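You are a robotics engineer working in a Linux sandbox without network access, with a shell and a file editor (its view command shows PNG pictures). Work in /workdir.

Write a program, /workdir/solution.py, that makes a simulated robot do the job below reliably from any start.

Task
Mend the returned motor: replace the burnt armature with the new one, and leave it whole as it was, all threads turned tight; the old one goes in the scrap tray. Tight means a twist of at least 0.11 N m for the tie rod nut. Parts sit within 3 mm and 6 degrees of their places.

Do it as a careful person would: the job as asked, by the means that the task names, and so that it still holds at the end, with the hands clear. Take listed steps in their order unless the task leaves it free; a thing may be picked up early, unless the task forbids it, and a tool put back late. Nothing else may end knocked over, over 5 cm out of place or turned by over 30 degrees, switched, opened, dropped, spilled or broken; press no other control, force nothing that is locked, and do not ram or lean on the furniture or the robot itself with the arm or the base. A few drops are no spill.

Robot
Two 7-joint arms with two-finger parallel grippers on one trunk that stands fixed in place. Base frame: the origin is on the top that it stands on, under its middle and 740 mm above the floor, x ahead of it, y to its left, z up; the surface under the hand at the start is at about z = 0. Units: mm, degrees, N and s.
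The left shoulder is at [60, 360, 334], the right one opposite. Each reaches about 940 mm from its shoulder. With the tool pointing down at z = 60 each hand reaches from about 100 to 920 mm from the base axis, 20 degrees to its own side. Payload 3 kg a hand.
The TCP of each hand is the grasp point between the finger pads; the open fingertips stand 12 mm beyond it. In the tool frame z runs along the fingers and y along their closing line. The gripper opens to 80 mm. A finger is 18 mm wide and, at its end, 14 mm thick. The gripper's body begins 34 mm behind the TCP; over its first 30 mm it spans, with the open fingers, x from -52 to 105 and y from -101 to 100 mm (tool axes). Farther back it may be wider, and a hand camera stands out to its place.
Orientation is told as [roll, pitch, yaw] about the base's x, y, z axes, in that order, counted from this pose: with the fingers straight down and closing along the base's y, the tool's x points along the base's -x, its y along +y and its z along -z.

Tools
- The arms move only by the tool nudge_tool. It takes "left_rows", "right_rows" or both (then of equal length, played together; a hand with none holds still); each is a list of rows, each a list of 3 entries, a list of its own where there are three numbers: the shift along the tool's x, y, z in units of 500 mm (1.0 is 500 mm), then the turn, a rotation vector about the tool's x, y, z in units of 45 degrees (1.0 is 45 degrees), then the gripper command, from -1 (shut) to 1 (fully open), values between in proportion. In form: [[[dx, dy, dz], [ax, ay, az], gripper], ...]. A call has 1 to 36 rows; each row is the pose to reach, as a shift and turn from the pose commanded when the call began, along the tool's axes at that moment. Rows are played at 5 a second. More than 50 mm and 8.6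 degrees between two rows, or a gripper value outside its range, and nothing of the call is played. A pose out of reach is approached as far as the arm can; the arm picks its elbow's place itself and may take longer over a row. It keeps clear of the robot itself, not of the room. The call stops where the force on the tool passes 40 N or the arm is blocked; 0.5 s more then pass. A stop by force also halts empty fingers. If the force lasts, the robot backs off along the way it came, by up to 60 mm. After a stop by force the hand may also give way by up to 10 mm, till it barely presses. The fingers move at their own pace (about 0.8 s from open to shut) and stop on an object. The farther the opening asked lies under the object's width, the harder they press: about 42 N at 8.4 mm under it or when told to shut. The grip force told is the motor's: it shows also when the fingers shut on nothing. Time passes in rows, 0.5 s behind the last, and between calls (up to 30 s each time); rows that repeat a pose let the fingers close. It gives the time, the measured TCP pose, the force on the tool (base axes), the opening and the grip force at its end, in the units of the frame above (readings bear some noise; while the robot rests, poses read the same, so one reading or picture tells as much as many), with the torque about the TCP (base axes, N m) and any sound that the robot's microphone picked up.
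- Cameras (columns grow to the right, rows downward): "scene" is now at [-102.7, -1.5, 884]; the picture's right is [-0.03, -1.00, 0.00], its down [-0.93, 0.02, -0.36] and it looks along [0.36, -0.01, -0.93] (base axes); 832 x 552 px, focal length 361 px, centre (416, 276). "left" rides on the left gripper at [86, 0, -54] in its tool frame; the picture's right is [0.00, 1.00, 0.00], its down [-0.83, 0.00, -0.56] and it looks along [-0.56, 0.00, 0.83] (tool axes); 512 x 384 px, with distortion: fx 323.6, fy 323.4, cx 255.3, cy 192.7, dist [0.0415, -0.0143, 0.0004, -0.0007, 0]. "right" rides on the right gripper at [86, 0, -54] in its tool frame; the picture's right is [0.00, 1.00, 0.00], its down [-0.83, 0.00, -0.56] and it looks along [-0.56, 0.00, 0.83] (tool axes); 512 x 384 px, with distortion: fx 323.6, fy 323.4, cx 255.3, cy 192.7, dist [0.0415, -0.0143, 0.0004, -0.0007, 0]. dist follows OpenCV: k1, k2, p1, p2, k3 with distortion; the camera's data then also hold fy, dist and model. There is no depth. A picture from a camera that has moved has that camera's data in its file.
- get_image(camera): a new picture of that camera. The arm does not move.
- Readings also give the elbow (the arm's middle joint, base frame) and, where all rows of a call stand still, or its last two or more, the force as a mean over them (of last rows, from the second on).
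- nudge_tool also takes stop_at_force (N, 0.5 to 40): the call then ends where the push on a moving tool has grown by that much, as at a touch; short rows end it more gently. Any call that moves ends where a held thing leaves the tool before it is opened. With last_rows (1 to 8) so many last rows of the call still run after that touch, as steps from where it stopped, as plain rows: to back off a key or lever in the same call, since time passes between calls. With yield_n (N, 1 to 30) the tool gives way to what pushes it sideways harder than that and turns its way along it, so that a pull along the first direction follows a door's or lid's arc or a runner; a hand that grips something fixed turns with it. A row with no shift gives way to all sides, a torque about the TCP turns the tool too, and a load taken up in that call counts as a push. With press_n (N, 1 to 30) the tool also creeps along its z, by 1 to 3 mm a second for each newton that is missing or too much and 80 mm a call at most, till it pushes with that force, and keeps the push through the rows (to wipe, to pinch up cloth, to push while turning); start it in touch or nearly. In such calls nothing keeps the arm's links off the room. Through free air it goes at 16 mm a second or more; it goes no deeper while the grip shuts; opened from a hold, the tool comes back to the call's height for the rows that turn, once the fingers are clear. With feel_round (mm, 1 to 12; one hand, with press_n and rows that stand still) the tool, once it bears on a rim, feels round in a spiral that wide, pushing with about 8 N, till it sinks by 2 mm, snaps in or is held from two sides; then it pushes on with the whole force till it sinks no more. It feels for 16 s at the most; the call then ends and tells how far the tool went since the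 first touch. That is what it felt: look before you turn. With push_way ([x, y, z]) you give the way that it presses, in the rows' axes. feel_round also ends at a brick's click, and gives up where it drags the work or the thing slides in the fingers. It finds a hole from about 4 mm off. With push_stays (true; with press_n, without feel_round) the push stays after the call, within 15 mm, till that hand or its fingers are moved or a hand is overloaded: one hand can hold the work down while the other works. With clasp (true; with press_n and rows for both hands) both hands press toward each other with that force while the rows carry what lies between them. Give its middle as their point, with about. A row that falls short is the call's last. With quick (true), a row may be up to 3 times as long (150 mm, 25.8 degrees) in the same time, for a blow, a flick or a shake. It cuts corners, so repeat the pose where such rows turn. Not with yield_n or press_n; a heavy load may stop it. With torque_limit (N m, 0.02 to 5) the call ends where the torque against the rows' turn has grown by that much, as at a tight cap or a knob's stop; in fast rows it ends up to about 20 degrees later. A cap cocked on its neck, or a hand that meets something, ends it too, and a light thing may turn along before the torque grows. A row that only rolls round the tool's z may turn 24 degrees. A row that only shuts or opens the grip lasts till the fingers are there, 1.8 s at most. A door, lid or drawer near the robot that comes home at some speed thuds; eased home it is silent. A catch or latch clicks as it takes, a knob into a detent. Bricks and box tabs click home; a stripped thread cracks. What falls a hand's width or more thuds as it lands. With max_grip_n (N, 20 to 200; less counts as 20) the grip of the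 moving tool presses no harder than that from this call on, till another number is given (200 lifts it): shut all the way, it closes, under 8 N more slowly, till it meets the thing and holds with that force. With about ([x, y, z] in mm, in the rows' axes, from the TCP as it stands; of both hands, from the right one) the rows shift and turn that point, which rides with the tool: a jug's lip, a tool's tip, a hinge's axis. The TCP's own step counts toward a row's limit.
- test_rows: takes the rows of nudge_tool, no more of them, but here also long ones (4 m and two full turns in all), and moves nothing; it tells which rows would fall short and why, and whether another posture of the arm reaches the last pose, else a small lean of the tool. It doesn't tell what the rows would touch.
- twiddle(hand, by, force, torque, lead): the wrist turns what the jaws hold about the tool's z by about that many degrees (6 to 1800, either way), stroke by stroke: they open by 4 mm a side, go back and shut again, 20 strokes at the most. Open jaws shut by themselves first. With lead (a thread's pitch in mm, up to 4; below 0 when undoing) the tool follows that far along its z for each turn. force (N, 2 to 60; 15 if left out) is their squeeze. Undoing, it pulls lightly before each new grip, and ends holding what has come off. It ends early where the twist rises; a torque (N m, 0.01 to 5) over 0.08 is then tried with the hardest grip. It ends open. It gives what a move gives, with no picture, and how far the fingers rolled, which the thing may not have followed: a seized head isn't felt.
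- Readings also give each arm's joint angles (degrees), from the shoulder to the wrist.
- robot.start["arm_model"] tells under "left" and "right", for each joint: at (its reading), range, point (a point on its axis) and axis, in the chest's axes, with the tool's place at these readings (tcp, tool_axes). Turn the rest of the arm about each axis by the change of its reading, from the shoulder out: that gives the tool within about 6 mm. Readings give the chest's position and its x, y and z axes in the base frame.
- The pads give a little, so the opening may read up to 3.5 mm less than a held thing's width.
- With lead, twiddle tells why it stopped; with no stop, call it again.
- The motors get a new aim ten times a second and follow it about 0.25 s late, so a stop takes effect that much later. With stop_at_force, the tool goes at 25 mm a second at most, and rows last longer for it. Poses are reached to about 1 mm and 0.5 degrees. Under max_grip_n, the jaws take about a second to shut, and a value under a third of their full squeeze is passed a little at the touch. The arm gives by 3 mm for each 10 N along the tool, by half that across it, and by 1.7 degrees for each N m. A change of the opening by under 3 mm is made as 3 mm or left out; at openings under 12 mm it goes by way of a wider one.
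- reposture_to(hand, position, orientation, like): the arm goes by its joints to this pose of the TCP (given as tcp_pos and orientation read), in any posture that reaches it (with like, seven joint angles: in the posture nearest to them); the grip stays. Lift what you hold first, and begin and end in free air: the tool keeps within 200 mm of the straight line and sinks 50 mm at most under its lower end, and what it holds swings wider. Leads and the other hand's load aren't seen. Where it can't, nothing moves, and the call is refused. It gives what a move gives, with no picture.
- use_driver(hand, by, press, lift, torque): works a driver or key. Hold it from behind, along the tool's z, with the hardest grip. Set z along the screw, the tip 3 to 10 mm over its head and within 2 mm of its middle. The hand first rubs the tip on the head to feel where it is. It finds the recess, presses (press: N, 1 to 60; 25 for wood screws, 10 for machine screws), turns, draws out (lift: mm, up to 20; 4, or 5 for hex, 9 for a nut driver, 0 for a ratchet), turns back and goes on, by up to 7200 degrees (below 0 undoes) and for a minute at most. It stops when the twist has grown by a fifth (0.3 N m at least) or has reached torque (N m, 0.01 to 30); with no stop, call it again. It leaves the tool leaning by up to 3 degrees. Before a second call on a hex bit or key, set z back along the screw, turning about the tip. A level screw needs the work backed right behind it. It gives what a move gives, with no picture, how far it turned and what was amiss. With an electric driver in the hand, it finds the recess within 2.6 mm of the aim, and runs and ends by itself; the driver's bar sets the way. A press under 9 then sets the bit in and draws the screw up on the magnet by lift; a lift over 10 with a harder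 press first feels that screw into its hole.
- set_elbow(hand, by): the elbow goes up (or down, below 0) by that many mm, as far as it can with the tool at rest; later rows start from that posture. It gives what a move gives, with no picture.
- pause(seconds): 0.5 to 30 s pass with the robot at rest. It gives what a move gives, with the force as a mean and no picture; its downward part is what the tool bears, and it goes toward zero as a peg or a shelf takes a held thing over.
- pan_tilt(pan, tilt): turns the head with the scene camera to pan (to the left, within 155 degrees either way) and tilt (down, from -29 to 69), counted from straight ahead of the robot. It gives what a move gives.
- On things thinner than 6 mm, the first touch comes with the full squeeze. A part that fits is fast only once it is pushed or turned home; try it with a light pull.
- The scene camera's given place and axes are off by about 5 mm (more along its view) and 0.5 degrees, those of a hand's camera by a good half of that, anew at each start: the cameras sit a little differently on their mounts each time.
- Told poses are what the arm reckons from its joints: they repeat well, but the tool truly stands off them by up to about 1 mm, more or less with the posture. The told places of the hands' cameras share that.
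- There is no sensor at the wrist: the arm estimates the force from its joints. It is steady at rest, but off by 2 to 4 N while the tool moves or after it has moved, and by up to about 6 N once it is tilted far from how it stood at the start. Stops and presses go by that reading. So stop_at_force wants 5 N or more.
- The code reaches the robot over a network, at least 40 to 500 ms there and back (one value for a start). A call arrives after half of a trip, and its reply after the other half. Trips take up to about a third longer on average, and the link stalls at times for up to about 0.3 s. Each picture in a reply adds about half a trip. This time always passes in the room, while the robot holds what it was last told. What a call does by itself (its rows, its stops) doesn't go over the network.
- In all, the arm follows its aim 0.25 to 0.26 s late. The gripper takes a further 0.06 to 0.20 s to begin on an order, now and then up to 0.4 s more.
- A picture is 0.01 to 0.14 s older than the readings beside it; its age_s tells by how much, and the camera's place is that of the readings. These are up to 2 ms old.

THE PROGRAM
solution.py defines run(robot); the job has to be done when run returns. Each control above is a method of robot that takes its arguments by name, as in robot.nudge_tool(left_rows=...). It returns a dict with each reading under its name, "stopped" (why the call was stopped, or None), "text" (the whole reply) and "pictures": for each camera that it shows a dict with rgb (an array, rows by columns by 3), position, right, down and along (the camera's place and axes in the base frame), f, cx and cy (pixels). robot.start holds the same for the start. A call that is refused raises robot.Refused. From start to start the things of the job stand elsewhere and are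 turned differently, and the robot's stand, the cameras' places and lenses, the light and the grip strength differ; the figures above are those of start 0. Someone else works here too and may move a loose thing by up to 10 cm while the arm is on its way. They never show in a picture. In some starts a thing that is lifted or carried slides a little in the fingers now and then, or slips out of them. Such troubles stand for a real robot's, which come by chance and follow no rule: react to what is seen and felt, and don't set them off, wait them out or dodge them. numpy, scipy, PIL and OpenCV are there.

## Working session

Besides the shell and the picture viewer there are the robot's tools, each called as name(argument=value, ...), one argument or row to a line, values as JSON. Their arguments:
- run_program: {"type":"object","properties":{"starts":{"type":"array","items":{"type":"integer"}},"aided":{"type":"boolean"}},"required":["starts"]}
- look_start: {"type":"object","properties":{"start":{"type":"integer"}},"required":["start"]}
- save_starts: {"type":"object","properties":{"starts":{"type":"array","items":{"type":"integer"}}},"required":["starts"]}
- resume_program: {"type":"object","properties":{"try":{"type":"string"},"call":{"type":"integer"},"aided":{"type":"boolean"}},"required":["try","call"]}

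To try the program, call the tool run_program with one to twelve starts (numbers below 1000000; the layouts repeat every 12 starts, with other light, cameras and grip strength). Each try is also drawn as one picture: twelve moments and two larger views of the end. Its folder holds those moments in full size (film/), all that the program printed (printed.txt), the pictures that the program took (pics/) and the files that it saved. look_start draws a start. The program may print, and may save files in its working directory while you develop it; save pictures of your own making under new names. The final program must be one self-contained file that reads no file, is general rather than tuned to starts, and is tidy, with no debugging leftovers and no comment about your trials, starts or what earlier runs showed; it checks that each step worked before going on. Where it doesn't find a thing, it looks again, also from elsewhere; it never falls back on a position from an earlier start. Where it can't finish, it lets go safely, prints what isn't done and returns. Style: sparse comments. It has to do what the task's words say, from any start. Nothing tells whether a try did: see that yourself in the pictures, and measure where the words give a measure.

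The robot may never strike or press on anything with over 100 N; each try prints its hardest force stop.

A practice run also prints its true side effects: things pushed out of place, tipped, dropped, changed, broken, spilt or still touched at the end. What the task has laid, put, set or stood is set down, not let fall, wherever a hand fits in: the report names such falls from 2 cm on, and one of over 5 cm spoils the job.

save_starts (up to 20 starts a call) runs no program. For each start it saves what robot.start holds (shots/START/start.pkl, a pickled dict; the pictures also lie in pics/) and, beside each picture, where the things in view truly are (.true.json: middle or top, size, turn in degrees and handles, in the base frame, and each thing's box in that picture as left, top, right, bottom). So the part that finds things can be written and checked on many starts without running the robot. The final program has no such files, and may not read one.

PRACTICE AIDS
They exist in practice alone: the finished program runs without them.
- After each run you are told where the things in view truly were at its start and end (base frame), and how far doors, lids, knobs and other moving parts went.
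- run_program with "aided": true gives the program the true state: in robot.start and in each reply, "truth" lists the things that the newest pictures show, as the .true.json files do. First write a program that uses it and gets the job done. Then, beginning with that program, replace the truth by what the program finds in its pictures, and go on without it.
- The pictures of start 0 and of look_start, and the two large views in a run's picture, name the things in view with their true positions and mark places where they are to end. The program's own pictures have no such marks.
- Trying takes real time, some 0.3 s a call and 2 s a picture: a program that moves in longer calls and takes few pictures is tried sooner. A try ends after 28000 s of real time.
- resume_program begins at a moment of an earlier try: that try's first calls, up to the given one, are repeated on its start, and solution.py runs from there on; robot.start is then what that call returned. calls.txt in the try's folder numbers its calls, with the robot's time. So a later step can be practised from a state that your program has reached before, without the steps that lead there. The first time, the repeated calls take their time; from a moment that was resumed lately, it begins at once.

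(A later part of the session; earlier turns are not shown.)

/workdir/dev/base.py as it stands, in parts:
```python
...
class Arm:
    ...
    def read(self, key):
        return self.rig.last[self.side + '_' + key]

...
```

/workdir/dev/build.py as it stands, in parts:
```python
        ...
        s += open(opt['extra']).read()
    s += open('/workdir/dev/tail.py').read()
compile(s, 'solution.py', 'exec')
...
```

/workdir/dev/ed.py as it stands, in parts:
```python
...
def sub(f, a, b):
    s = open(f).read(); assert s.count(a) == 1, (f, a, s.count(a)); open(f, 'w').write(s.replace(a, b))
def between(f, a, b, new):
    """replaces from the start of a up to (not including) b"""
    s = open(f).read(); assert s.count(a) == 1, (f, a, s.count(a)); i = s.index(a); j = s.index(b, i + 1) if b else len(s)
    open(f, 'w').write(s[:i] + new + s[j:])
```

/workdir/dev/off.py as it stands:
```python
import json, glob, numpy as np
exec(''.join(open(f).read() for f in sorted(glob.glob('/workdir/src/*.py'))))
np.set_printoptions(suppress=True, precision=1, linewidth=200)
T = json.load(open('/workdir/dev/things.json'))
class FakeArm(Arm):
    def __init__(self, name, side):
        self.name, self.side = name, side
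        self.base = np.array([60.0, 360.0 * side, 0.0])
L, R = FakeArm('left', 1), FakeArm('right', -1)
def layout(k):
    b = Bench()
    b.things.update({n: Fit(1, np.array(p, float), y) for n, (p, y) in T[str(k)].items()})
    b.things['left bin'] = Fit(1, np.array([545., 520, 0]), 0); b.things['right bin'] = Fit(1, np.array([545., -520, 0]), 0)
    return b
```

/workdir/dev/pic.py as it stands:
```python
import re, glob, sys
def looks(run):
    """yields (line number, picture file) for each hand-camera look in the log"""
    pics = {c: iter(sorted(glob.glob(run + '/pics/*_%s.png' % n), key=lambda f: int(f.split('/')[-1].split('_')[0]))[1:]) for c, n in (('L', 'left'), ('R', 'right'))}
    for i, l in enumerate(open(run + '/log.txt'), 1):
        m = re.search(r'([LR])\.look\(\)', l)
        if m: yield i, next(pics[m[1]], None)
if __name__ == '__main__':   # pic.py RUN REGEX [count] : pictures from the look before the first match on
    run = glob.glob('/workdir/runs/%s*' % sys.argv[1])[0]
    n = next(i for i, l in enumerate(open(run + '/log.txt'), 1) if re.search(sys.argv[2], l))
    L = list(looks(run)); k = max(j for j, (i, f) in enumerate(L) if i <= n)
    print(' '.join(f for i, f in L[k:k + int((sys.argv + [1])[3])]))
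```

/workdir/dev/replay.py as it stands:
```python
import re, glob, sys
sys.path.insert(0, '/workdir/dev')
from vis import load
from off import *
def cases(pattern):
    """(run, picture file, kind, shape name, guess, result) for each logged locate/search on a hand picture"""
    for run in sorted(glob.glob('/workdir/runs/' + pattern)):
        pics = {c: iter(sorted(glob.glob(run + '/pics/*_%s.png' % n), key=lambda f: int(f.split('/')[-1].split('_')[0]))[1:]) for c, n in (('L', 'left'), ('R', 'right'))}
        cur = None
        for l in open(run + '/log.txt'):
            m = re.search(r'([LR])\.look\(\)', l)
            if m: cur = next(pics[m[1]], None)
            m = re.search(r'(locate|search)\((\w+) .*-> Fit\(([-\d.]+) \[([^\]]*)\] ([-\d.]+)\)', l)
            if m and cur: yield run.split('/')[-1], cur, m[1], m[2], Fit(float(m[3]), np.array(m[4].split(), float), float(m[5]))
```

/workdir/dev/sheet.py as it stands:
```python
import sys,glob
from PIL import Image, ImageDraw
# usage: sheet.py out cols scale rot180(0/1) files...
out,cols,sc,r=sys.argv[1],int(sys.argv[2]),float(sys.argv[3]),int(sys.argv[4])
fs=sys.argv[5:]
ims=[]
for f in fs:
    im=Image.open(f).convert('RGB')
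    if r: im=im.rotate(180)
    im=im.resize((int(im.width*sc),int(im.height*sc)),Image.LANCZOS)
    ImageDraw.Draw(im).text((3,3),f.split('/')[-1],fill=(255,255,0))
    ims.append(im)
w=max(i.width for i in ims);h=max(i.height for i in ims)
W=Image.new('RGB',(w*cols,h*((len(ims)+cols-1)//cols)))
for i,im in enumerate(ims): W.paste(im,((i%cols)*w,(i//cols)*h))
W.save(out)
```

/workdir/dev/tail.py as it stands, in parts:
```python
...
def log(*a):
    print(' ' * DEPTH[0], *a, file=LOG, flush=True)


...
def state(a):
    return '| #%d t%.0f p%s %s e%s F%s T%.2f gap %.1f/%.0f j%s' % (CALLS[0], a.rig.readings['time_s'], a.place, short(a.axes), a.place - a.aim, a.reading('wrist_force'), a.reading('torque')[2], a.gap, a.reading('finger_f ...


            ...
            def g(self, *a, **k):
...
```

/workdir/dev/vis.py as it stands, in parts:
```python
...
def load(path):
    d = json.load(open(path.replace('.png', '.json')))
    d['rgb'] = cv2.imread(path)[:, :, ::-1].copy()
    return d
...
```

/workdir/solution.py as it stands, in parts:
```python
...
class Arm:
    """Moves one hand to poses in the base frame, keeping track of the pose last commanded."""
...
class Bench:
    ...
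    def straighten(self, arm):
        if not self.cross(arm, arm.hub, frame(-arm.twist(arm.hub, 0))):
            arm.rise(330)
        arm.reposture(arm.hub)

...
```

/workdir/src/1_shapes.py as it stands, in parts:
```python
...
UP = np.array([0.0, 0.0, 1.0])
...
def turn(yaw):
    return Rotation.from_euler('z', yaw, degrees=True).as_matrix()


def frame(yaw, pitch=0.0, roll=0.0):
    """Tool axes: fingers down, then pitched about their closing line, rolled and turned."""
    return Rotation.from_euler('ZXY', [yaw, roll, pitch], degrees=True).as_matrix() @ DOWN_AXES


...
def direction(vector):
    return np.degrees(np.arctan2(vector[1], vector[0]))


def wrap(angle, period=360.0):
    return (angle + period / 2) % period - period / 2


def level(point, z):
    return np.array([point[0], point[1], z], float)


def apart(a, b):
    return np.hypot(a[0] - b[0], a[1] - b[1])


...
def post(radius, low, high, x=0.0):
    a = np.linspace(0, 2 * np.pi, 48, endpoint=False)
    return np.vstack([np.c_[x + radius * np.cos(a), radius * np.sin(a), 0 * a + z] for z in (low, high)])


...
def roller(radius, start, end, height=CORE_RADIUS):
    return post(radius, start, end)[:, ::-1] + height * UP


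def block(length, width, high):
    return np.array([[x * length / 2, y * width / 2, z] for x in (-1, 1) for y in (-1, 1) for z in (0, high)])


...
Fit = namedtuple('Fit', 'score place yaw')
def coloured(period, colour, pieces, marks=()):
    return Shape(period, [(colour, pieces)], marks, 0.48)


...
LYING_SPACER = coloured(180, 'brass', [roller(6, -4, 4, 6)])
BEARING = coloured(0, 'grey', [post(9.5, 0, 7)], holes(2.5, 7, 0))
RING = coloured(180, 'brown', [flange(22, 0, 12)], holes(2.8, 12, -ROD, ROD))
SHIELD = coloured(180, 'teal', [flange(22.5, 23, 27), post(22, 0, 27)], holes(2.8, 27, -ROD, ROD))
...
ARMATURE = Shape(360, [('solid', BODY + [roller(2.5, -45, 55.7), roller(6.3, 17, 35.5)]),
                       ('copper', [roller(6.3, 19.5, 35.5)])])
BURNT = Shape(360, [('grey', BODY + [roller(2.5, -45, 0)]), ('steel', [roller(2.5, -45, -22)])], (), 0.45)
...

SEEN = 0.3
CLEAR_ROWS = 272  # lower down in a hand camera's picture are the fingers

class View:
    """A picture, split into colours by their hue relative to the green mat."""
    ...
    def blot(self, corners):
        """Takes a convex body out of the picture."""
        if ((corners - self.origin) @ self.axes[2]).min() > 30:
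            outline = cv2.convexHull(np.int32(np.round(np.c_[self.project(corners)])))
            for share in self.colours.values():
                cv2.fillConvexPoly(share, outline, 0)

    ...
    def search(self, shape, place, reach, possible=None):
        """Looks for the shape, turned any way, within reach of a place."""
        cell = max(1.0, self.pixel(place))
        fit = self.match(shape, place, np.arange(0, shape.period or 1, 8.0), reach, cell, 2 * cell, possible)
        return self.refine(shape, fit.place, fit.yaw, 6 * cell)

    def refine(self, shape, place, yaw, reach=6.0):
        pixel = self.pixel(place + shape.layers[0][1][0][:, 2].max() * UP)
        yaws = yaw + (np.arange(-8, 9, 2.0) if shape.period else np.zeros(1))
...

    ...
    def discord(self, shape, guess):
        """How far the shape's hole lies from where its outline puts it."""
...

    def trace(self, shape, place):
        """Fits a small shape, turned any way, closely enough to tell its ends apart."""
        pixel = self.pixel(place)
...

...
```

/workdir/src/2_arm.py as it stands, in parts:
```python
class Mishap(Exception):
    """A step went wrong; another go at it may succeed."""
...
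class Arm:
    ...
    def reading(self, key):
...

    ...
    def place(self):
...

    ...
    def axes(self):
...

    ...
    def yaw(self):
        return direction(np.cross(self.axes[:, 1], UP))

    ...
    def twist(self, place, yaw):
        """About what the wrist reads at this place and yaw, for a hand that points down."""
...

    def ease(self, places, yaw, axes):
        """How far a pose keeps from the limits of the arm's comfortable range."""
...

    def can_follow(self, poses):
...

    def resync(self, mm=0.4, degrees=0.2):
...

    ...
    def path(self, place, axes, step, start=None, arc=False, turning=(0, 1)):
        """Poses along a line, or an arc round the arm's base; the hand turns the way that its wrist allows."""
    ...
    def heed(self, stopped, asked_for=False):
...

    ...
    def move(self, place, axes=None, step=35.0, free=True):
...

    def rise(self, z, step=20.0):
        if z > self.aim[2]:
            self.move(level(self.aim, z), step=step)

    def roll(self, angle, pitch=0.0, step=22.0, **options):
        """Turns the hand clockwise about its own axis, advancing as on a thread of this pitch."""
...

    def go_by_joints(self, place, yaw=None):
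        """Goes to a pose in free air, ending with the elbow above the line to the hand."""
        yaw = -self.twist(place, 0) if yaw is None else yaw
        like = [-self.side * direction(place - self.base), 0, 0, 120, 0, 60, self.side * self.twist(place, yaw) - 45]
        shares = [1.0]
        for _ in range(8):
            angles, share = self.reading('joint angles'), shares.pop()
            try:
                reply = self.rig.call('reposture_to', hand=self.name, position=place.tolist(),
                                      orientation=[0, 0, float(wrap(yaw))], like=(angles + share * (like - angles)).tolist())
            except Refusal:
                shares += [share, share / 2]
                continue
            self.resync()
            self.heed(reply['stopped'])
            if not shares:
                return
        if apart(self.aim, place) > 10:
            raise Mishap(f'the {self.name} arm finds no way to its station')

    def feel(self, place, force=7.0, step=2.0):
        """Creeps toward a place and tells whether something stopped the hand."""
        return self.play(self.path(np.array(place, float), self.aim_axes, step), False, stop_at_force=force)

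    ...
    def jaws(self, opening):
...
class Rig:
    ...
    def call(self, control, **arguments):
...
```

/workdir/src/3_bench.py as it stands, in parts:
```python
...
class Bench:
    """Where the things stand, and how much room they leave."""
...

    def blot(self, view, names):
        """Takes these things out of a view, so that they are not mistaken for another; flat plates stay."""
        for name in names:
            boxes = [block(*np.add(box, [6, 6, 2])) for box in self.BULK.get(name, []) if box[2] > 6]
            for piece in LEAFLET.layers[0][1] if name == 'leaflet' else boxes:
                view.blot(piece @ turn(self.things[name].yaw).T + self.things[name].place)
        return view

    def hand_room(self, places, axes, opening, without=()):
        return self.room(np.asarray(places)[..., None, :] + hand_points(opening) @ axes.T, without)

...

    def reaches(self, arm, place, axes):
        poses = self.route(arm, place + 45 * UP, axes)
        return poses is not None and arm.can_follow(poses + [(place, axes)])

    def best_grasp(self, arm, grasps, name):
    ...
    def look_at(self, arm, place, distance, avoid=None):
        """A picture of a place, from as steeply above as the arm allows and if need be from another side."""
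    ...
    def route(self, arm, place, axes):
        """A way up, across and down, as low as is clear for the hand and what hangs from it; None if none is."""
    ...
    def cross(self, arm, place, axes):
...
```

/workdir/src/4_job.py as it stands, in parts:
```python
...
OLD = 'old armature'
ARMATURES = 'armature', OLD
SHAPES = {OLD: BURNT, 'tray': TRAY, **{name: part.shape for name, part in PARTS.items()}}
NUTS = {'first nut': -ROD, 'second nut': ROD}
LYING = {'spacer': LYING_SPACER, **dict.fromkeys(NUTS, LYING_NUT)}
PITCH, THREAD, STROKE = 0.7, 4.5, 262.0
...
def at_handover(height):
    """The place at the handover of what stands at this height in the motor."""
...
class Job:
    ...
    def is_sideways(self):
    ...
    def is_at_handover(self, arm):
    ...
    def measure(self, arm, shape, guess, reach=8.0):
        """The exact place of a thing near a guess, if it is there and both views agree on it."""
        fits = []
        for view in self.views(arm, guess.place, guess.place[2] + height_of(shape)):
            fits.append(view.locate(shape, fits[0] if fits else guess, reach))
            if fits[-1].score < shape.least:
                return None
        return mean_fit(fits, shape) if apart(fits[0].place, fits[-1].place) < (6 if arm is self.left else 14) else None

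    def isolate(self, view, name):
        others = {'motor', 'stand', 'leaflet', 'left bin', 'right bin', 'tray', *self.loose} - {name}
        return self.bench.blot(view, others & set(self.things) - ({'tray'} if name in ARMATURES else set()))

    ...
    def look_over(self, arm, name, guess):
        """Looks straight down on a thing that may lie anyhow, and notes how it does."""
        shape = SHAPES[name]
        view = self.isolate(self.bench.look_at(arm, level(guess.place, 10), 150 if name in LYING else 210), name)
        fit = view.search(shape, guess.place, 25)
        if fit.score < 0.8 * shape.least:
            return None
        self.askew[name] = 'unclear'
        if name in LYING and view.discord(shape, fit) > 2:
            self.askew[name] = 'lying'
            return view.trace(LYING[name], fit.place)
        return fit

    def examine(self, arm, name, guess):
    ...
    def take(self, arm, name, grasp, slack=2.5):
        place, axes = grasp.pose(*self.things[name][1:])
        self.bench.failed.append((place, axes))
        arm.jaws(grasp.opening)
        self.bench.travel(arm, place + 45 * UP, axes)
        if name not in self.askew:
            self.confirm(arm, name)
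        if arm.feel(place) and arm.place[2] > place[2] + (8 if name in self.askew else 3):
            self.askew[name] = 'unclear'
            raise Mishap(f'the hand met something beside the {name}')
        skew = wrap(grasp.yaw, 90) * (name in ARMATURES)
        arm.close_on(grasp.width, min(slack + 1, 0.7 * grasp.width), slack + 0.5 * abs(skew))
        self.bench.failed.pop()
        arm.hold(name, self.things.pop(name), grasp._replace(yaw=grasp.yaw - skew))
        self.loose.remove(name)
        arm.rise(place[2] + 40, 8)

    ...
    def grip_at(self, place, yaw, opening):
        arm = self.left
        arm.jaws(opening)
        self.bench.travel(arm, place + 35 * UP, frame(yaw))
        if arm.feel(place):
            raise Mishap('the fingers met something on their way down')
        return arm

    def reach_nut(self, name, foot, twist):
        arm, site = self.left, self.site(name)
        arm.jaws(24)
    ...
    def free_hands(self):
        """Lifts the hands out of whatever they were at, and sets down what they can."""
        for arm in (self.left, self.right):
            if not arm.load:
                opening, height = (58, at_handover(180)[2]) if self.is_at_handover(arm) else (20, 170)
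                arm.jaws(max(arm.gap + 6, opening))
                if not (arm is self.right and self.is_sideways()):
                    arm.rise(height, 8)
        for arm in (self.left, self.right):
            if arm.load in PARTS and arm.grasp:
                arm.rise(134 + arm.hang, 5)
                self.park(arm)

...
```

```bash
cd /workdir && python - <<'E'
import re,glob,numpy as np
exec(open('dev/off.py').read())
rows=[]
for f in sorted(glob.glob('runs/04[013]_*/log.txt')):
    prev={}
    for l in open(f):
        m=re.search(r'([LR])\.(feel|look)\(.*\| #(\d+) t\d+ p\[([^\]]*)\] ypr\[([^\]]*)\].* j\[([^\]]*)\]',l)
        if not m: continue
        p=np.array(m[4].split(),float); y=np.array(m[5].split(),float); j=np.array(m[6].split(),float)
        if y[1]>60: continue
        arm=L if m[1]=='L' else R
        ax=frame(*y); w=p-210*ax[:,2]-arm.base
        rows.append((f[5:17],m[1],m[2],int(m[3]),p,y,j,np.hypot(*w[:2]),w[2],float(arm.twist(p,y[0]))))
print(len(rows))
for r in rows:
    if abs(r[6][2])>70: print(r[0],r[1],r[2],r[3],r[4].round(),r[5].round(),r[6],'reach %.0f wz %.0f tw %.0f'%r[7:])
E
```

```text
3459
040_start122 L feel 305 [328. 397.  15.] [-90. -25.   0.] [  55.  -59.   89. -178.] reach 296 wz 206 tw -53
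040_start122 L feel 386 [267.  42.  15.] [-0.  0. -0.] [126. -53.  81.   0.] reach 380 wz 225 tw 102
040_start122 L feel 510 [280.  30.  15.] [-90.   0.   0.] [117. -46.  74. -85.] reach 397 wz 225 tw 11
040_start124 L feel 279 [328. 463.  15.] [75. -0. -0.] [ 68. -61.  99. -10.] reach 287 wz 225 tw 99
040_start124 L look 290 [328. 463.  70.] [66. -0. -0.] [ 84. -80.  84.  -9.] reach 286 wz 280 tw 90
040_start124 L look 293 [329. 463.  70.] [-114.    0.   -0.] [  80.  -79.   75. -186.] reach 288 wz 280 tw -90
040_start124 L look 294 [329. 463.  70.] [-114.    0.   -0.] [  80.  -79.   75. -186.] reach 288 wz 280 tw -90
040_start124 L feel 301 [328. 466.  16.] [90. 45. -0.] [ 38. -65.  83. -10.] reach 370 wz 164 tw 113
040_start124 L feel 309 [328. 446.  15.] [-90. -25.   0.] [  55.  -66.   89. -182.] reach 319 wz 206 tw -63
040_start124 L feel 323 [330. 440.  16.] [-91.  45.   0.] [ 25. -22. -85.  -1.] reach 277 wz 165 tw -62
040_start124 L look 343 [328. 443.  70.] [62. -0. -0.] [ 89. -81.  83.  -9.] reach 279 wz 280 tw 90
040_start124 L feel 354 [329. 443.  16.] [30. 18.  0.] [ 67. -65.  75. -39.] reach 344 wz 216 tw 58
040_start124 L look 375 [280.  42.  60.] [-45.   0.   0.] [141. -70.  79. -42.] reach 387 wz 270 tw 55
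040_start124 L feel 376 [280.  42.  15.] [-45.   0.   0.] [129. -57.  84. -46.] reach 387 wz 225 tw 55
040_start124 L feel 385 [292.  30.  16.] [-45.   0.   0.] [125. -55.  80. -44.] reach 404 wz 225 tw 55
040_start124 L look 399 [293.  30.  60.] [-60.   0.   0.] [136. -68.  76. -55.] reach 405 wz 270 tw 40
040_start124 L feel 400 [292.  30.  15.] [-60.   0.   0.] [127. -57.  82. -60.] reach 404 wz 225 tw 40
041_start128 R look 370 [423.  91.  61.] [180.  25.   0.] [ 33.  17. -72. -66.] reach 528 wz 252 tw 83
041_start128 R feel 371 [422.  90.  17.] [180.  25.   0.] [ 36.  14. -78. -60.] reach 528 wz 208 tw 83
041_start128 L feel 534 [168.  80.  13.] [15.  0.  0.] [ 99. -12.  80.  21.] reach 301 wz 223 tw 129
041_start129 R look 372 [332. 266.  62.] [-150.   25.    0.] [ 25.  48. -88. -86.] reach 614 wz 253 tw 99
041_start129 R feel 373 [332. 266.  17.] [-150.   25.    0.] [ 28.  44. -92. -83.] reach 613 wz 207 tw 99
041_start131 L feel 436 [333. 116.  15.] [ 0. -0.  0.] [ 92. -36.  71. -10.] reach 366 wz 225 tw 87
041_start131 L feel 471 [363. 101.  14.] [ 0.  0. -0.] [ 97. -43.  72. -11.] reach 399 wz 224 tw 86
041_start131 L feel 509 [279.  91.  23.] [-120.  -18.    0.] [ 163. -141.  -76.  -25.] reach 329 wz 223 tw -24
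041_start131 L look 521 [292. 102.  83.] [177.  -0.   0.] [ 132. -101.  -72.  -85.] reach 347 wz 293 tw -90
041_start131 L look 530 [292. 101.  67.] [-150.   -0.    0.] [ 138. -107.  -75.  -50.] reach 348 wz 277 tw -57
041_start131 L feel 531 [292. 102.  22.] [-150.   -0.    0.] [ 148. -120.  -87.  -43.] reach 347 wz 232 tw -57
041_start131 L look 555 [209. -20. 178.] [156.  -0.  -0.] [150. -83. -72. -86.] reach 409 wz 388 tw -90
041_start132 L feel 106 [268. 151.  16.] [0. 0. 0.] [ 55.   6.  72. -11.] reach 295 wz 226 tw 90
041_start132 L feel 161 [388. 366.  15.] [30. -0.  0.] [  86. -114.  -98.   88.] reach 328 wz 225 tw 74
041_start132 L feel 182 [196. 137.  22.] [-60.   0.  -0.] [ -7. 113. 110. -55.] reach 261 wz 232 tw 44
041_start132 R look 299 [304. 304. 153.] [117.  14.   0.] [ 31.  77. -76. -17.] reach 743 wz 357 tw 2
041_start132 R feel 302 [304. 304.  23.] [117.  14.   0.] [ 34.  69. -80. -16.] reach 743 wz 226 tw 2
041_start132 L look 467 [436. 378.  64.] [48. -0.  0.] [ 79. -67.  72.  -4.] reach 376 wz 274 tw 90
041_start132 L look 473 [437. 378.  60.] [60. -0.  0.] [ 79. -67.  73.   7.] reach 377 wz 270 tw 102
041_start132 L feel 474 [437. 378.  15.] [60. -0.  0.] [ 70. -56.  84.   0.] reach 377 wz 225 tw 102
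041_start138 R feel 330 [294. -12.  17.] [149.  25.  -0.] [ 24.  32. -76. -23.] reach 423 wz 207 tw 48
041_start139 L feel 579 [460. 366.  22.] [60.  0. -0.] [ 65. -51.  75.   6.] reach 400 wz 232 tw 104
043_start140 L feel 218 [172.  78.  14.] [-150.    0.   -0.] [  88.   -3.   75. -140.] reach 304 wz 224 tw -37
043_start140 R look 331 [279.  18.  63.] [-150.   25.   -0.] [  16.   36. -109.  -54.] reach 361 wz 253 tw 105
043_start140 R feel 332 [278.  17.  17.] [-150.   25.   -0.] [  18.   34. -119.  -48.] reach 360 wz 207 tw 105
043_start141 L feel 60 [340. 246.  19.] [30. -0.  0.] [-96. 139.  86. -10.] reach 303 wz 229 tw 97
043_start144 L feel 179 [196. 138.  22.] [-60.  -0.   0.] [ -6. 114. 111. -55.] reach 261 wz 232 tw 43
043_start144 L feel 490 [361. 416.  13.] [30. -0. -0.] [ 23. -16.  81. -43.] reach 306 wz 223 tw 64
043_start144 L feel 523 [172.  62.  20.] [-36. -12.  -0.] [  -5.   55. -112.  118.] reach 283 wz 226 tw 78
043_start144 L feel 645 [172.  63.  20.] [-48. -20.  -0.] [-27. 127. 135. -73.] reach 252 wz 218 tw 66
043_start147 L look 61 [ 306. -339.  145.] [160.  10.   0.] [ 29.  65. -71. -96.] reach 718 wz 352 tw -84
043_start147 R feel 187 [ 365. -377.   41.] [ 16. -18.   0.] [  -9.    9.  152. -168.] reach 245 wz 241 tw -26
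043_start150 R feel 346 [279.  -8.  17.] [149.  25.   0.] [ 25.  33. -75. -23.] reach 422 wz 207 tw 46
```

```bash
cd /workdir && for s in ARMATURE BEARING SPACER NUT RING SHIELD BURNT; do for k in locate search; do echo -n "$s $k: "; grep -h "^ *$k($s " runs/039_*/log.txt runs/04[013]_*/log.txt | sed 's/.*-> Fit(\([0-9.]*\).*/\1/' | python -c "
import sys,numpy as np
v=np.array(sys.stdin.read().split(),float)
print(np.histogram(v,np.arange(0,1.06,0.05))[0])"; done; done; echo "bins 0,.05,.10 ..."
```

```text
ARMATURE locate: [ 2  2  2  2  5 10  1  0  4 10 16 47 50 81 27 21  9  0  0  0  0]
ARMATURE search: [13  2  3  6  8 14  2  8  7 11 16 45  5  8  7 13 16  6  7  3  1]
BEARING locate: [ 1  0  0  0  1  0  0  0  0 17  0  0  6 20  9  5 13  3  0  0  0]
BEARING search: [ 1  0  0  0  0  1  1  0  0  0  0 17  1  1  0  0  0  1  1  1  0]
SPACER locate: [15  0  1  5  1  0  0  0  0  0  1  0  4 14  5  9 11  7  8  0  0]
SPACER search: [47  9  0  3  4  0  1  6  1  6  0  0  0  1  0  0  1  0  1  0  0]
NUT locate: [  6   0   0   1   0   4   6   7   3   0   1   2   1   1   3  19 104  65
  37   0   0]
NUT search: [18  0  5  0  0  4  3  0  2 16 15  2  0  0  4  2  4 12 15 30  0]
RING locate: [ 0  1  0  0  0  0  0  0  0  0  3  1  2  6  5  8 26 17 33  1  0]
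RING search: [0 1 1 1 0 0 1 0 0 0 4 0 0 1 0 1 2 7 6 0 0]
SHIELD locate: [ 1  0  0  0  0  0  0  0  0  0  5 24  3  1  0  2 16 20 16  0  0]
SHIELD search: [ 2  2  0  0  0  0  0  0  0  1  5 23  0  2  9  0  0  1  2  0  0]
BURNT locate: [ 0  0  3  1  3  8 16 18 12 25  4  5  0  2  0  0  0  0  0  0  0]
BURNT search: [ 0  0  3  1 14  5 21 21 13 24 15  8  4  0  1  0  0  0  0  0  0]
bins 0,.05,.10 ...
```

```bash
cd /workdir && cp -r src dev/src_v5 && cat dev/ed.py && cat > /tmp/e1.py <<'E'
import sys; sys.path.insert(0,'/workdir/dev')
from ed import *
sub(S, """RING = coloured(180, 'brown',""", """LYING_BEARING = coloured(180, 'grey', [roller(9.5, -3.5, 3.5, 9.5)])
RING = coloured(180, 'brown',""")
sub(S, """('copper', [roller(6.3, 19.5, 35.5)])])""", """('copper', [roller(6.3, 19.5, 35.5)])], (), 0.45)""")
sub(S, """
SEEN = 0.3""", """LEAFLET_FACE = np.array([[x, y, 1.42 * x] for x in range(0, 200, 24) for y in range(-216, 217, 24)])

SEEN = 0.3""")
sub(S, """        if ((corners - self.origin) @ self.axes[2]).min() > 30:
            outline""", """        corners = corners[(corners - self.origin) @ self.axes[2] > 30]
        if len(corners):
            outline""")
between(B, "    def blot(self, view, names):", "    def hand_room(", '''    def blot(self, view, names, lowest):
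        """Takes out of a view what these things have above a height, so that they are not mistaken for another."""
        for name in names:
            boxes = [block(*np.add(box, [6, 6, 2])) for box in self.BULK.get(name, []) if box[2] > lowest]
            for piece in [LEAFLET_FACE] if name == 'leaflet' else boxes:
                view.blot(piece @ turn(self.things[name].yaw).T + self.things[name].place)
        return view

''')
sub(J, """        return self.bench.blot(view, others & set(self.things) - ({'tray'} if name in ARMATURES else set()))""",
"""        others -= {'tray'} if name in ARMATURES else set()
        return self.bench.blot(view, others & set(self.things), 0 if name in ('bearing', OLD) else 6)""")
sub(J, "LYING = {'spacer': LYING_SPACER, ", "LYING = {'spacer': LYING_SPACER, 'bearing': LYING_BEARING, ")
sub(J, """        view = self.isolate(self.bench.look_at(arm, level(guess.place, 10), 150 if name in LYING else 210), name)
        fit = view.search(shape, guess.place, 25)
        if fit.score < 0.8 * shape.least:
            return None
""", """        shape, fit = SHAPES[name], guess
        for _ in range(3):
            middle = fit.place
            view = self.isolate(self.bench.look_at(arm, level(middle, 10), 150 if name in LYING else 210), name)
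            fit = view.search(shape, middle, 110, self.bench.vacant)
            if fit.score < SEEN or apart(fit.place, middle) < 30:
                break
        if fit.score < 0.8 * shape.least:
            return None
""")
sub(J, """        shape = SHAPES[name]
        shape, fit""", "        shape, fit")
sub(J, """        if arm.feel(place) and arm.place[2] > place[2] + (8 if name in self.askew else 3):
            self.askew[name] = 'unclear'
            raise Mishap(f'the hand met something beside the {name}')
""", """        if arm.feel(place):
            arm.move(arm.aim + 2 * UP, free=False)
            if arm.aim[2] > place[2] + (10 if name in self.askew else 5):
                self.askew[name] = 'unclear'
                raise Mishap(f'the hand met something beside the {name}')
""")
sub(J, """                opening, height = (58, at_handover(180)[2]) if self.is_at_handover(arm) else (20, 170)
                arm.jaws(max(arm.gap + 6, opening))
                if not (arm is self.right and self.is_sideways()):
                    arm.rise(height, 8)
""", """                if self.is_at_handover(arm):
                    arm.jaws(max(arm.gap + 6, 58))
                elif arm.grip == -1 and arm.gap > 1:
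                    arm.jaws(arm.gap + 6)
                if not (arm is self.right and self.is_sideways()):
                    arm.rise(at_handover(180)[2] if self.is_at_handover(arm) else 170, 8)
""")
sub(B, """    def reaches(self, arm, place, axes):
        poses = self.route(arm, place + 45 * UP, axes)
        return poses is not None and arm.can_follow(poses + [(place, axes)])
""", """    def reaches(self, arm, place, axes):
        poses = arm.ease(place, yaw_of(axes), axes) > -28 and self.route(arm, place + 45 * UP, axes)
        return bool(poses) and arm.can_follow(poses + [(place, axes)])
""")
sub(A, "return direction(np.cross(self.axes[:, 1], UP))", "return yaw_of(self.axes)")
sub(S, """def wrap(angle""", """def yaw_of(axes):
    return direction(np.cross(axes[:, 1], UP))


def wrap(angle""")
sub(A, """        if z > self.aim[2]:
            self.move(level(self.aim, z), step=step)
""", """        \"\"\"Where a joint at its end stops the hand, the arm untwists bit by bit on the way up.\"\"\"
        try:
            if z > self.aim[2]:
                self.move(level(self.aim, z), step=step)
        except Shortfall:
            for share in (1 / 5, 1 / 4, 1 / 3, 1 / 2, 1):
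                self.untwist(level(self.aim, max(z, self.aim[2]) if self.aim[2] > 250 else self.aim[2] + 50), self.yaw, share)
""")
between(A, "    def go_by_joints(self, place, yaw=None):", "    def feel(", '''    def untwist(self, place, yaw, share):
        """Goes to a pose by the joints, and so much of the way to a posture with the elbow above the line to the hand."""
        angles = self.reading('joint angles')
        plain = [-self.side * direction(place - self.base), 0, 0, 120, 0, 60, self.side * self.twist(place, yaw) - 45]
        reply = self.rig.call('reposture_to', hand=self.name, position=place.tolist(),
                              orientation=[0, 0, float(wrap(yaw))], like=(angles + share * (plain - angles)).tolist())
        self.resync()
        self.heed(reply['stopped'])

    def go_by_joints(self, place, yaw=None):
        yaw, shares = -self.twist(place, 0) if yaw is None else yaw, [1.0]
        for _ in range(8):
            share = shares.pop()
            try:
                self.untwist(place, yaw, share)
            except Refusal:
                shares += [share, share / 2]
            if not shares:
                return
        if apart(self.aim, place) > 10:
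            raise Mishap(f'the {self.name} arm finds no way to its station')

''')
E
python /tmp/e1.py && python dev/build.py && grep -n "feel\|short" runs/043_start147/log.txt | grep -v odd | sed -n 8,20p | cut -c1-260; grep -n "^ *18[5-9]\|^ *19[0-2]" runs/043_start147/calls.txt | cut -c1-200; cat dev/build.py
```

```text
S, A, B, J = ['/workdir/src/' + f for f in ('1_shapes.py', '2_arm.py', '3_bench.py', '4_job.py')]
def sub(f, a, b):
    s = open(f).read(); assert s.count(a) == 1, (f, a, s.count(a)); open(f, 'w').write(s.replace(a, b))
def between(f, a, b, new):
    """replaces from the start of a up to (not including) b"""
    s = open(f).read(); assert s.count(a) == 1, (f, a, s.count(a)); i = s.index(a); j = s.index(b, i + 1) if b else len(s)
    open(f, 'w').write(s[:i] + new + s[j:])
1735 lines
328:      !! look_over(R armature Fit(0.38 [ 364.56 -376.41    0.  ] 285.5)) the right hand fell short of its aim 
329:     !! examine(R armature Fit(0.38 [ 364.56 -376.41    0.  ] 285.5)) the right hand fell short of its aim 
330:    !! find(armature) the right hand fell short of its aim 
331:   !! lay_ready(armature) the right hand fell short of its aim 
332:  !! plan_bench() the right hand fell short of its aim 
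352:      !! look_over(R armature Fit(0.38 [ 364.56 -376.41    0.  ] 285.5)) the right hand fell short of its aim 
353:     !! examine(R armature Fit(0.38 [ 364.56 -376.41    0.  ] 285.5)) the right hand fell short of its aim 
354:    !! find(armature) the right hand fell short of its aim 
355:   !! lay_ready(armature) the right hand fell short of its aim 
356:  !! plan_bench() the right hand fell short of its aim 
371:   !! let_go(L) the right hand fell short of its aim 
384:   !! let_go(R) the right hand fell short of its aim 
398:   !! let_go(L) the right hand fell short of its aim 
185:185 267.5 s test_rows
186:186 270.9 s nudge_tool
187:187 276.2 s nudge_tool
188:188 277.7 s nudge_tool
189:189 278.8 s nudge_tool
190:190 279.8 s nudge_tool
191:191 286.0 s nudge_tool
192:192 286.3 s test_rows
# usage: build.py [final] | [first=N] [last=N] [from=RUN] [extra=FILE]
import sys, glob, pickle, base64
opt = dict(a.split('=') if '=' in a else (a, 1) for a in sys.argv[1:])
s = ''.join(open(f).read() for f in sorted(glob.glob('/workdir/src/*.py')))
if 'final' not in opt:
    first, state = int(opt.get('first', 0)), ''
    if 'from' in opt:
        run = glob.glob('/workdir/runs/%s*' % opt['from'])[0]
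        raw = pickle.load(open(run + '/states.pkl', 'rb'))[first]
        state = base64.b64encode(raw).decode()
        print('resume', run.split('/')[-1], 'call', pickle.loads(raw)['calls'])
    s += '\n\nFIRST, FINAL, STATE = %d, %d, %r\n' % (first, int(opt.get('last', 99)), state)
    if 'extra' in opt:
        s += open(opt['extra']).read()
    s += open('/workdir/dev/tail.py').read()
compile(s, 'solution.py', 'exec')
open('/workdir/solution.py', 'w').write(s)
print(len(s.split('\n')), 'lines')
```

```bash
cd /workdir && cat > /tmp/e2.py <<'E'
import sys; sys.path.insert(0,'/workdir/dev')
from ed import *
between(A, "    def rise(self, z, step=20.0):", "    def roll(", '''    def rise(self, z, step=20.0):
        """Where a wrist that has flipped over stops the hand, the arm untwists bit by bit on the way up."""
        try:
            if z > self.aim[2]:
                self.move(level(self.aim, z), step=step)
        except Shortfall:
            if abs(self.reading('joint angles')[4]) < 120:
                raise
            for left_to_go in range(5, 0, -1):
                self.untwist(level(self.aim, min(self.aim[2] + 50, max(z, 300))), self.yaw, 1 / left_to_go)

''')
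E
python /tmp/e2.py; cat > dev/fp.py <<'E'
# false-positive levels of the wide search, per shape, on saved pictures
import sys, re, glob, pickle
sys.path.insert(0, '/workdir/dev')
from vis import load
from off import *
from pic import looks
import bisect
def job_at(state):
    j = Job.__new__(Job); j.bench = Bench({k: Fit(*v) for k, v in state['things'].items()}); j.things = j.bench.things
    j.loose = set(state['rest']['loose']); return j
if __name__ == '__main__':
  out = {}
  for run in sorted(glob.glob('/workdir/runs/' + sys.argv[1])):
    states = {k: pickle.loads(v) for k, v in pickle.load(open(run + '/states.pkl', 'rb')).items()}
    lines = open(run + '/log.txt').read().split('\n')
    if any('!!' in l for l in lines): continue
    steps = [(i + 1, int(l.split()[2])) for i, l in enumerate(lines) if '==== STEP' in l]
    for n, f in looks(run):
        k = [s for i, s in steps if i <= n][-1]
        if k < 10 or k > 16 or not f: continue
        pic = load(f)
        for name in ('bearing', 'spacer', 'first nut', 'ring', 'shield', 'armature', OLD):
            j = job_at(states[k])
            v = j.isolate(View(pic, rows=CLEAR_ROWS), name)
            j.bench.blot(v, [x for x in (name, 'tray') if x in j.things], 0)
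            o, a = v.origin, v.axes[2] - 0.1 * v.axes[1]
            mid = o - a * o[2] / a[2]
            fit = v.search(SHAPES[name], mid, 130, j.bench.vacant)
            out.setdefault(name, []).append((round(fit.score, 2), f[14:], fit.place[:2].round()))
  for name, v in out.items():
    v.sort(key=lambda r: -r[0]); print(name, len(v), [r[0] for r in v[:12]]); [print('    ', r) for r in v[:3]]
E
cat dev/vis.py | head -20; time python dev/fp.py '043_start14[236]'
```

```text
import numpy as np, cv2, json
def load(path):
    d = json.load(open(path.replace('.png', '.json')))
    d['rgb'] = cv2.imread(path)[:, :, ::-1].copy()
    return d
def project(pic, P):
    A = np.array([pic['right'], pic['down'], pic['along']], float)
    c = (np.asarray(P, float) - pic['position']) @ A.T
    x, y = c[..., 0] / c[..., 2], c[..., 1] / c[..., 2]
    k1, k2, p1, p2, k3 = pic.get('dist', [0] * 5)
    r2 = x * x + y * y; s = 1 + k1 * r2 + k2 * r2 * r2
    xd = x * s + 2 * p1 * x * y + p2 * (r2 + 2 * x * x); yd = y * s + p1 * (r2 + 2 * y * y) + 2 * p2 * x * y
    return np.stack([pic['f'] * xd + pic['cx'], pic.get('fy', pic['f']) * yd + pic['cy']], -1)
def ortho(pic, o, u, v, ru, rv, res, grid=5):
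    U, V = np.meshgrid(np.arange(-ru, ru, res), np.arange(-rv, rv, res))
    P = np.array(o, float) + U[..., None] * np.array(u, float) + V[..., None] * np.array(v, float)
    m = project(pic, P).astype(np.float32)
    im = cv2.remap(pic['rgb'], m[..., 0], m[..., 1], cv2.INTER_CUBIC)
    im = (255 * (im / 255.) ** 0.7).astype(np.uint8)
    if grid:
bearing 108 [0.41, 0.41, 0.27, 0.24, 0.23, 0.23, 0.23, 0.22, 0.21, 0.21, 0.21, 0.19]
     (0.41, '043_start142/pics/664_left.png', array([  60., -280.]))
     (0.41, '043_start146/pics/665_left.png', array([  61., -274.]))
     (0.27, '043_start143/pics/605_left.png', array([52.,  6.]))
spacer 108 [0.2, 0.09, 0.07, 0.07, 0.06, 0.05, 0.04, 0.03, 0.02, 0.0, 0.0, 0.0]
     (0.2, '043_start142/pics/484_left.png', array([368., 169.]))
     (0.09, '043_start142/pics/475_left.png', array([369., 168.]))
     (0.07, '043_start142/pics/361_left.png', array([369., 180.]))
first nut 108 [0.29, 0.18, 0.13, 0.13, 0.11, 0.07, 0.05, 0.05, 0.04, 0.02, 0.01, 0.0]
     (0.29, '043_start142/pics/661_left.png', array([300., -73.]))
     (0.18, '043_start142/pics/516_left.png', array([249., 212.]))
     (0.13, '043_start143/pics/431_left.png', array([301., -55.]))
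ring 108 [0.4, 0.36, 0.22, 0.21, 0.14, 0.14, 0.13, 0.08, 0.07, 0.06, 0.06, 0.05]
     (0.4, '043_start143/pics/431_left.png', array([328., -54.]))
     (0.36, '043_start143/pics/434_left.png', array([330., -57.]))
     (0.22, '043_start143/pics/440_left.png', array([329., -54.]))
shield 108 [0.09, 0.08, 0.08, 0.07, 0.07, 0.07, 0.07, 0.06, 0.05, 0.05, 0.05, 0.05]
     (0.09, '043_start143/pics/337_left.png', array([ 297., -115.]))
     (0.08, '043_start142/pics/670_left.png', array([ 293., -155.]))
     (0.08, '043_start143/pics/431_left.png', array([300., -27.]))
armature 108 [0.28, 0.27, 0.24, 0.2, 0.17, 0.15, 0.13, 0.08, 0.08, 0.06, 0.06, 0.05]
     (0.28, '043_start143/pics/431_left.png', array([300., -40.]))
     (0.27, '043_start143/pics/434_left.png', array([297., -70.]))
     (0.24, '043_start143/pics/440_left.png', array([309., -82.]))
old armature 108 [0.5, 0.49, 0.49, 0.48, 0.48, 0.47, 0.46, 0.44, 0.43, 0.42, 0.42, 0.41]
     (0.5, '043_start146/pics/661_left.png', array([ 114., -299.]))
     (0.49, '043_start143/pics/407_left.png', array([431., -72.]))
     (0.49, '043_start143/pics/608_left.png', array([428.,  -1.]))
real	1m18.191s
user	1m18.323s
sys	0m0.316s
```

```bash
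cd /workdir && cat > /tmp/t1.py <<'E'
import sys; sys.path.insert(0,'/workdir/dev')
from fp import *
run=glob.glob('/workdir/runs/043_start144')[0]
st=pickle.loads(pickle.load(open(run+'/states.pkl','rb'))[13])
for n in (555,558,561):
    j=job_at(st); j.things.pop('bearing'); j.loose.discard('bearing')
    v=j.isolate(View(load(run+'/pics/%d_left.png'%n),rows=CLEAR_ROWS),'bearing')
    f=v.search(BEARING,np.array([237.,17,0]),200,j.bench.vacant); print(n,f, v.discord(BEARING,f), v.trace(LYING_BEARING,f.place))
    f=v.search(LYING_BEARING,np.array([237.,17,0]),200,j.bench.vacant); print('   ',f)
print(j.things['leaflet'])
from replay import cases
for r,f,k,s,fit in cases('04[13]_start1[34][0-5]'):
    if s=='BEARING' and fit.score>0.55 and k=='locate':
        v=View(load(f),rows=CLEAR_ROWS); g=v.search(BEARING,fit.place,10)
        print('%.2f/%.1f'%(g.score,v.discord(BEARING,g)),end=' ')
E
python /tmp/t1.py; python dev/sheet.py /tmp/s.png 2 1.2 0 runs/043_start142/pics/664_left.png runs/043_start143/pics/431_left.png
```

```text
555 Fit(score=0.4710942208766937, place=array([297.3,  27.3,   0. ]), yaw=np.float64(0.0)) 0.6719928422034482 Fit(score=0.6862053871154785, place=array([293.1,  25.8,   0. ]), yaw=np.float64(17.074403285980225))
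    Fit(score=0.8145135641098022, place=array([293.2,  25.8,   0. ]), yaw=np.float64(21.747776985168457))
558 Fit(score=0.24955213069915771, place=array([290.4,  24.5,   0. ]), yaw=np.float64(0.0)) 3.9673123518487907 Fit(score=0.3102000653743744, place=array([286.4,  28.9,   0. ]), yaw=np.float64(88.65027809143066))
    Fit(score=0.3586480915546417, place=array([296. ,  24.3,   0. ]), yaw=np.float64(39.3323860168457))
561 Fit(score=0.5920725464820862, place=array([ 51.2, -40.5,   0. ]), yaw=np.float64(0.0)) inf Fit(score=0.3886389136314392, place=array([ 53.4, -40.9,   0. ]), yaw=np.float64(42.678311347961426))
    Fit(score=0.4823305904865265, place=array([ 51.9, -35.9,   0. ]), yaw=np.float64(118.35314178466797))
Fit(score=0.4377497732639313, place=array([302.8, -90.8,   0. ]), yaw=np.float64(0.6919746398925781))
0.70/1.2 0.67/1.0 0.77/1.7 0.75/2.0 0.75/1.9 0.76/2.0 0.83/1.2 0.86/1.4 0.78/1.5 0.83/1.6 0.86/1.4 0.86/1.4 0.73/1.9 0.76/1.9 0.86/1.3 0.85/1.5 0.72/1.5 0.70/1.5 0.61/0.4 0.58/0.3 0.65/0.8 0.64/0.9 0.85/1.4 0.89/1.5 
```

View /tmp/s.png

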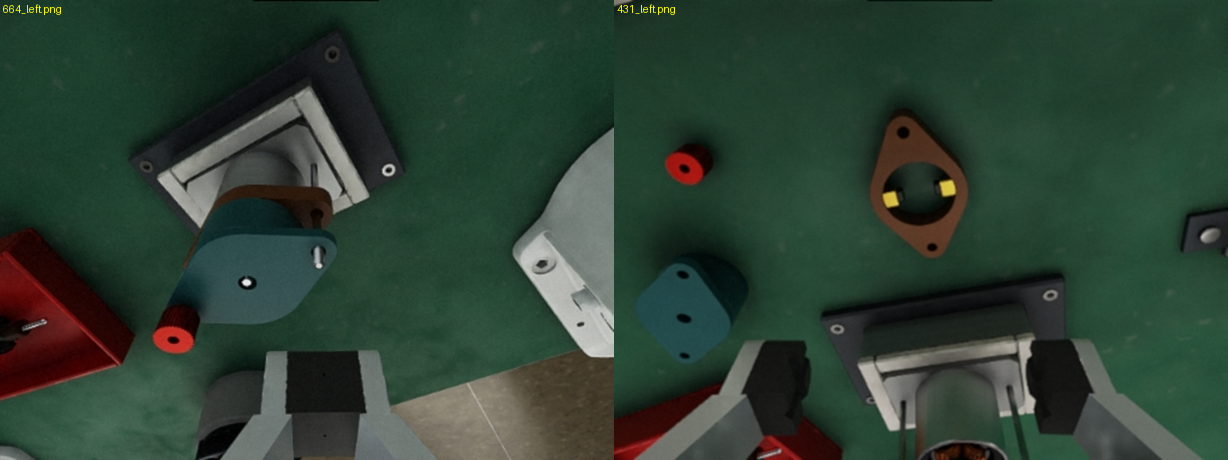

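```bash
cd /workdir && cat > /tmp/e3.py <<'E'
import sys; sys.path.insert(0,'/workdir/dev')
from ed import *
sub(S, """
SEEN = 0.3""", """ROBOT = [np.vstack([post(radius, z, z + 40, x) for z in range(0, 300, 80) for x in xs]) + [0, y, 0]
         for radius, xs, y in ((62, [0], 0), (88, [-20, 60], -360), (88, [-20, 60], 360))]

SEEN = 0.3""")
sub(B, """        for name in names:
            boxes = [block""", """        for piece in ROBOT:
            view.blot(piece)
        for name in names:
            boxes = [block""")
sub(J, """        if name in LYING and view.discord(shape, fit) > 2:
            self.askew[name] = 'lying'
            return view.trace(LYING[name], fit.place)
        return fit
""", """        if name in LYING:
            lying = view.trace(LYING[name], fit.place)
            if view.refine(LYING[name], *lying[1:]).score > fit.score if name == 'bearing' else view.discord(shape, fit) > 2:
                self.askew[name] = 'lying'
                return lying
        return fit
""")
E
python /tmp/e3.py; cat > /tmp/t1.py <<'E'
import sys; sys.path.insert(0,'/workdir/dev')
from fp import *
run=glob.glob('/workdir/runs/043_start144')[0]
st=pickle.loads(pickle.load(open(run+'/states.pkl','rb'))[13])
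for n in (555,558,561):
    j=job_at(st); j.things.pop('bearing'); j.loose.discard('bearing')
    v=j.isolate(View(load(run+'/pics/%d_left.png'%n),rows=CLEAR_ROWS),'bearing')
    f=v.search(BEARING,np.array([237.,17,0]),200,j.bench.vacant); t=v.trace(LYING_BEARING,f.place); print(n,f, v.refine(LYING_BEARING,*t[1:]))
from replay import cases
for r,f,k,s,fit in cases('04[13]_start1[34][0-5]'):
    if s=='BEARING' and fit.score>0.55 and k=='locate':
        v=View(load(f),rows=CLEAR_ROWS); g=v.search(BEARING,fit.place,10); t=v.trace(LYING_BEARING,g.place)
        print('%.2f/%.2f'%(g.score,v.refine(LYING_BEARING,*t[1:]).score),end=' ')
E
python /tmp/t1.py
```

```text
555 Fit(score=0.4710942208766937, place=array([297.3,  27.3,   0. ]), yaw=np.float64(0.0)) Fit(score=0.8079575300216675, place=array([293.2,  25.9,   0. ]), yaw=np.float64(21.19373083114624))
558 Fit(score=0.24955213069915771, place=array([290.4,  24.5,   0. ]), yaw=np.float64(0.0)) Fit(score=0.323987752199173, place=array([287.4,  28. ,   0. ]), yaw=np.float64(93.26557731628418))
561 Fit(score=0.4688909947872162, place=array([ 58.6, -48.1,   0. ]), yaw=np.float64(0.0)) Fit(score=0.8720884323120117, place=array([ 57.1, -41.8,   0. ]), yaw=np.float64(-8.0))
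0.70/0.79 0.67/0.75 0.77/0.85 0.75/0.85 0.75/0.82 0.76/0.84 0.83/0.87 0.86/0.88 0.78/0.90 0.83/0.89 0.86/0.88 0.86/0.89 0.73/0.76 0.76/0.80 0.86/0.89 0.85/0.91 0.72/0.77 0.70/0.74 0.61/0.60 0.58/0.59 0.65/0.62 0.64/0.58 0.85/0.91 0.89/0.90 
```

```bash
cd /workdir && cat > /tmp/t2.py <<'E'
import sys; sys.path.insert(0,'/workdir/dev')
from fp import *
run=glob.glob('/workdir/runs/043_start144')[0]
st=pickle.loads(pickle.load(open(run+'/states.pkl','rb'))[13])
ims=[]
for n in (555,561):
    j=job_at(st); j.things.pop('bearing'); j.loose.discard('bearing')
    p=load(run+'/pics/%d_left.png'%n)
    v=j.isolate(View(p,rows=CLEAR_ROWS),'bearing')
    ims.append(np.hstack([p['rgb'][...,::-1],np.repeat(np.uint8(v.colours['grey']*255)[...,None],3,2)]))
cv2.imwrite('/tmp/s.png',np.vstack(ims))
E
python /tmp/t2.py
```

```text
(no output)
```

View /tmp/s.png

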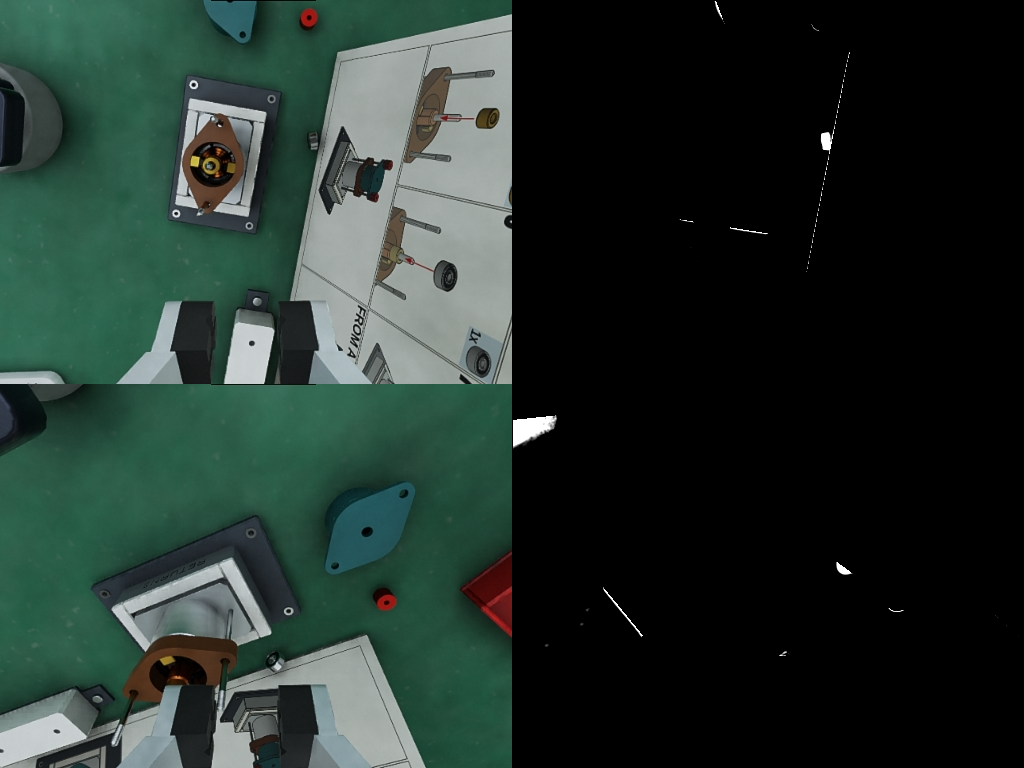

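```bash
cd /workdir && cat > /tmp/e4.py <<'E'
import sys; sys.path.insert(0,'/workdir/dev')
from ed import *
sub(S, "((62, [0], 0),", "((80, [0], 0),")
sub(J, """            if view.refine(LYING[name], *lying[1:]).score > fit.score if name == 'bearing' else view.discord(shape, fit) > 2:
""", """            slim = view.refine(LYING[name], lying.place, lying.yaw).score > 1.35 * fit.score
            if slim if name == 'bearing' else view.discord(shape, fit) > 2:
""")
E
python /tmp/e4.py; cat dev/x_flip.py | head -40; cat > dev/x_stuck.py <<'E'


def _steps(self):
    def go():
        arm = self.right
        arm.grip = -0.5
        log('start', state(arm), arm.reading('joint angles'))
        arm.rise(330)
        log('risen', state(arm), arm.reading('joint angles'))
        self.bench.straighten(arm)
        log('straight', state(arm), arm.reading('joint angles'))
        self.askew.clear(); self.things['armature'] = Fit(0.68, np.array([322., -347, 0]), 69.3)
    return [('x', go), ('plan', self.plan_bench)]


Job.steps = _steps
_u = Arm.untwist


def _untwist(self, *a):
    _u(self, *a)
    log('untwist', a[2], state(self), self.reading('joint angles'))


Arm.untwist = _untwist
E
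python - <<'E'
import pickle,base64,subprocess
E
python dev/build.py first=1 from=043_start147 extra=dev/x_stuck.py && sed -i 's/^FIRST, FINAL, STATE = 1,/FIRST, FINAL, STATE = 0,/' solution.py; grep -n "out of reach" runs/043_start147/log.txt | head -3 | cut -c1-200
```

```text
_all_steps = Job.steps
def flip(self):
    self.askew['shield'] = 'unclear'
    self.fetch('shield')
    self.park(self.left)
    self.find('shield')
def flip_steps(self):
    s = _all_steps(self)
    return s[:5] + [('flip', partial(flip, self))]
Job.steps = flip_steps
resume 043_start147 call 21
1769 lines
327:         odd #202 {'right hand out of reach, approached as far as the arm can': 'row 4 (row 4: joint 5, 6 at its end (1 is at the shoulder); short by 4.0 mm and 0.0 degrees)'}
351:         odd #215 {'right hand out of reach, approached as far as the arm can': 'row 1 (row 1: joint 5, 6 at its end (1 is at the shoulder); short by 16.0 mm and 0.0 degrees)'}
370:      odd #228 {'right hand out of reach, approached as far as the arm can': 'row 1 (row 1: joint 5, 6 at its end (1 is at the shoulder); short by 16.0 mm and 0.0 degrees)'}
```

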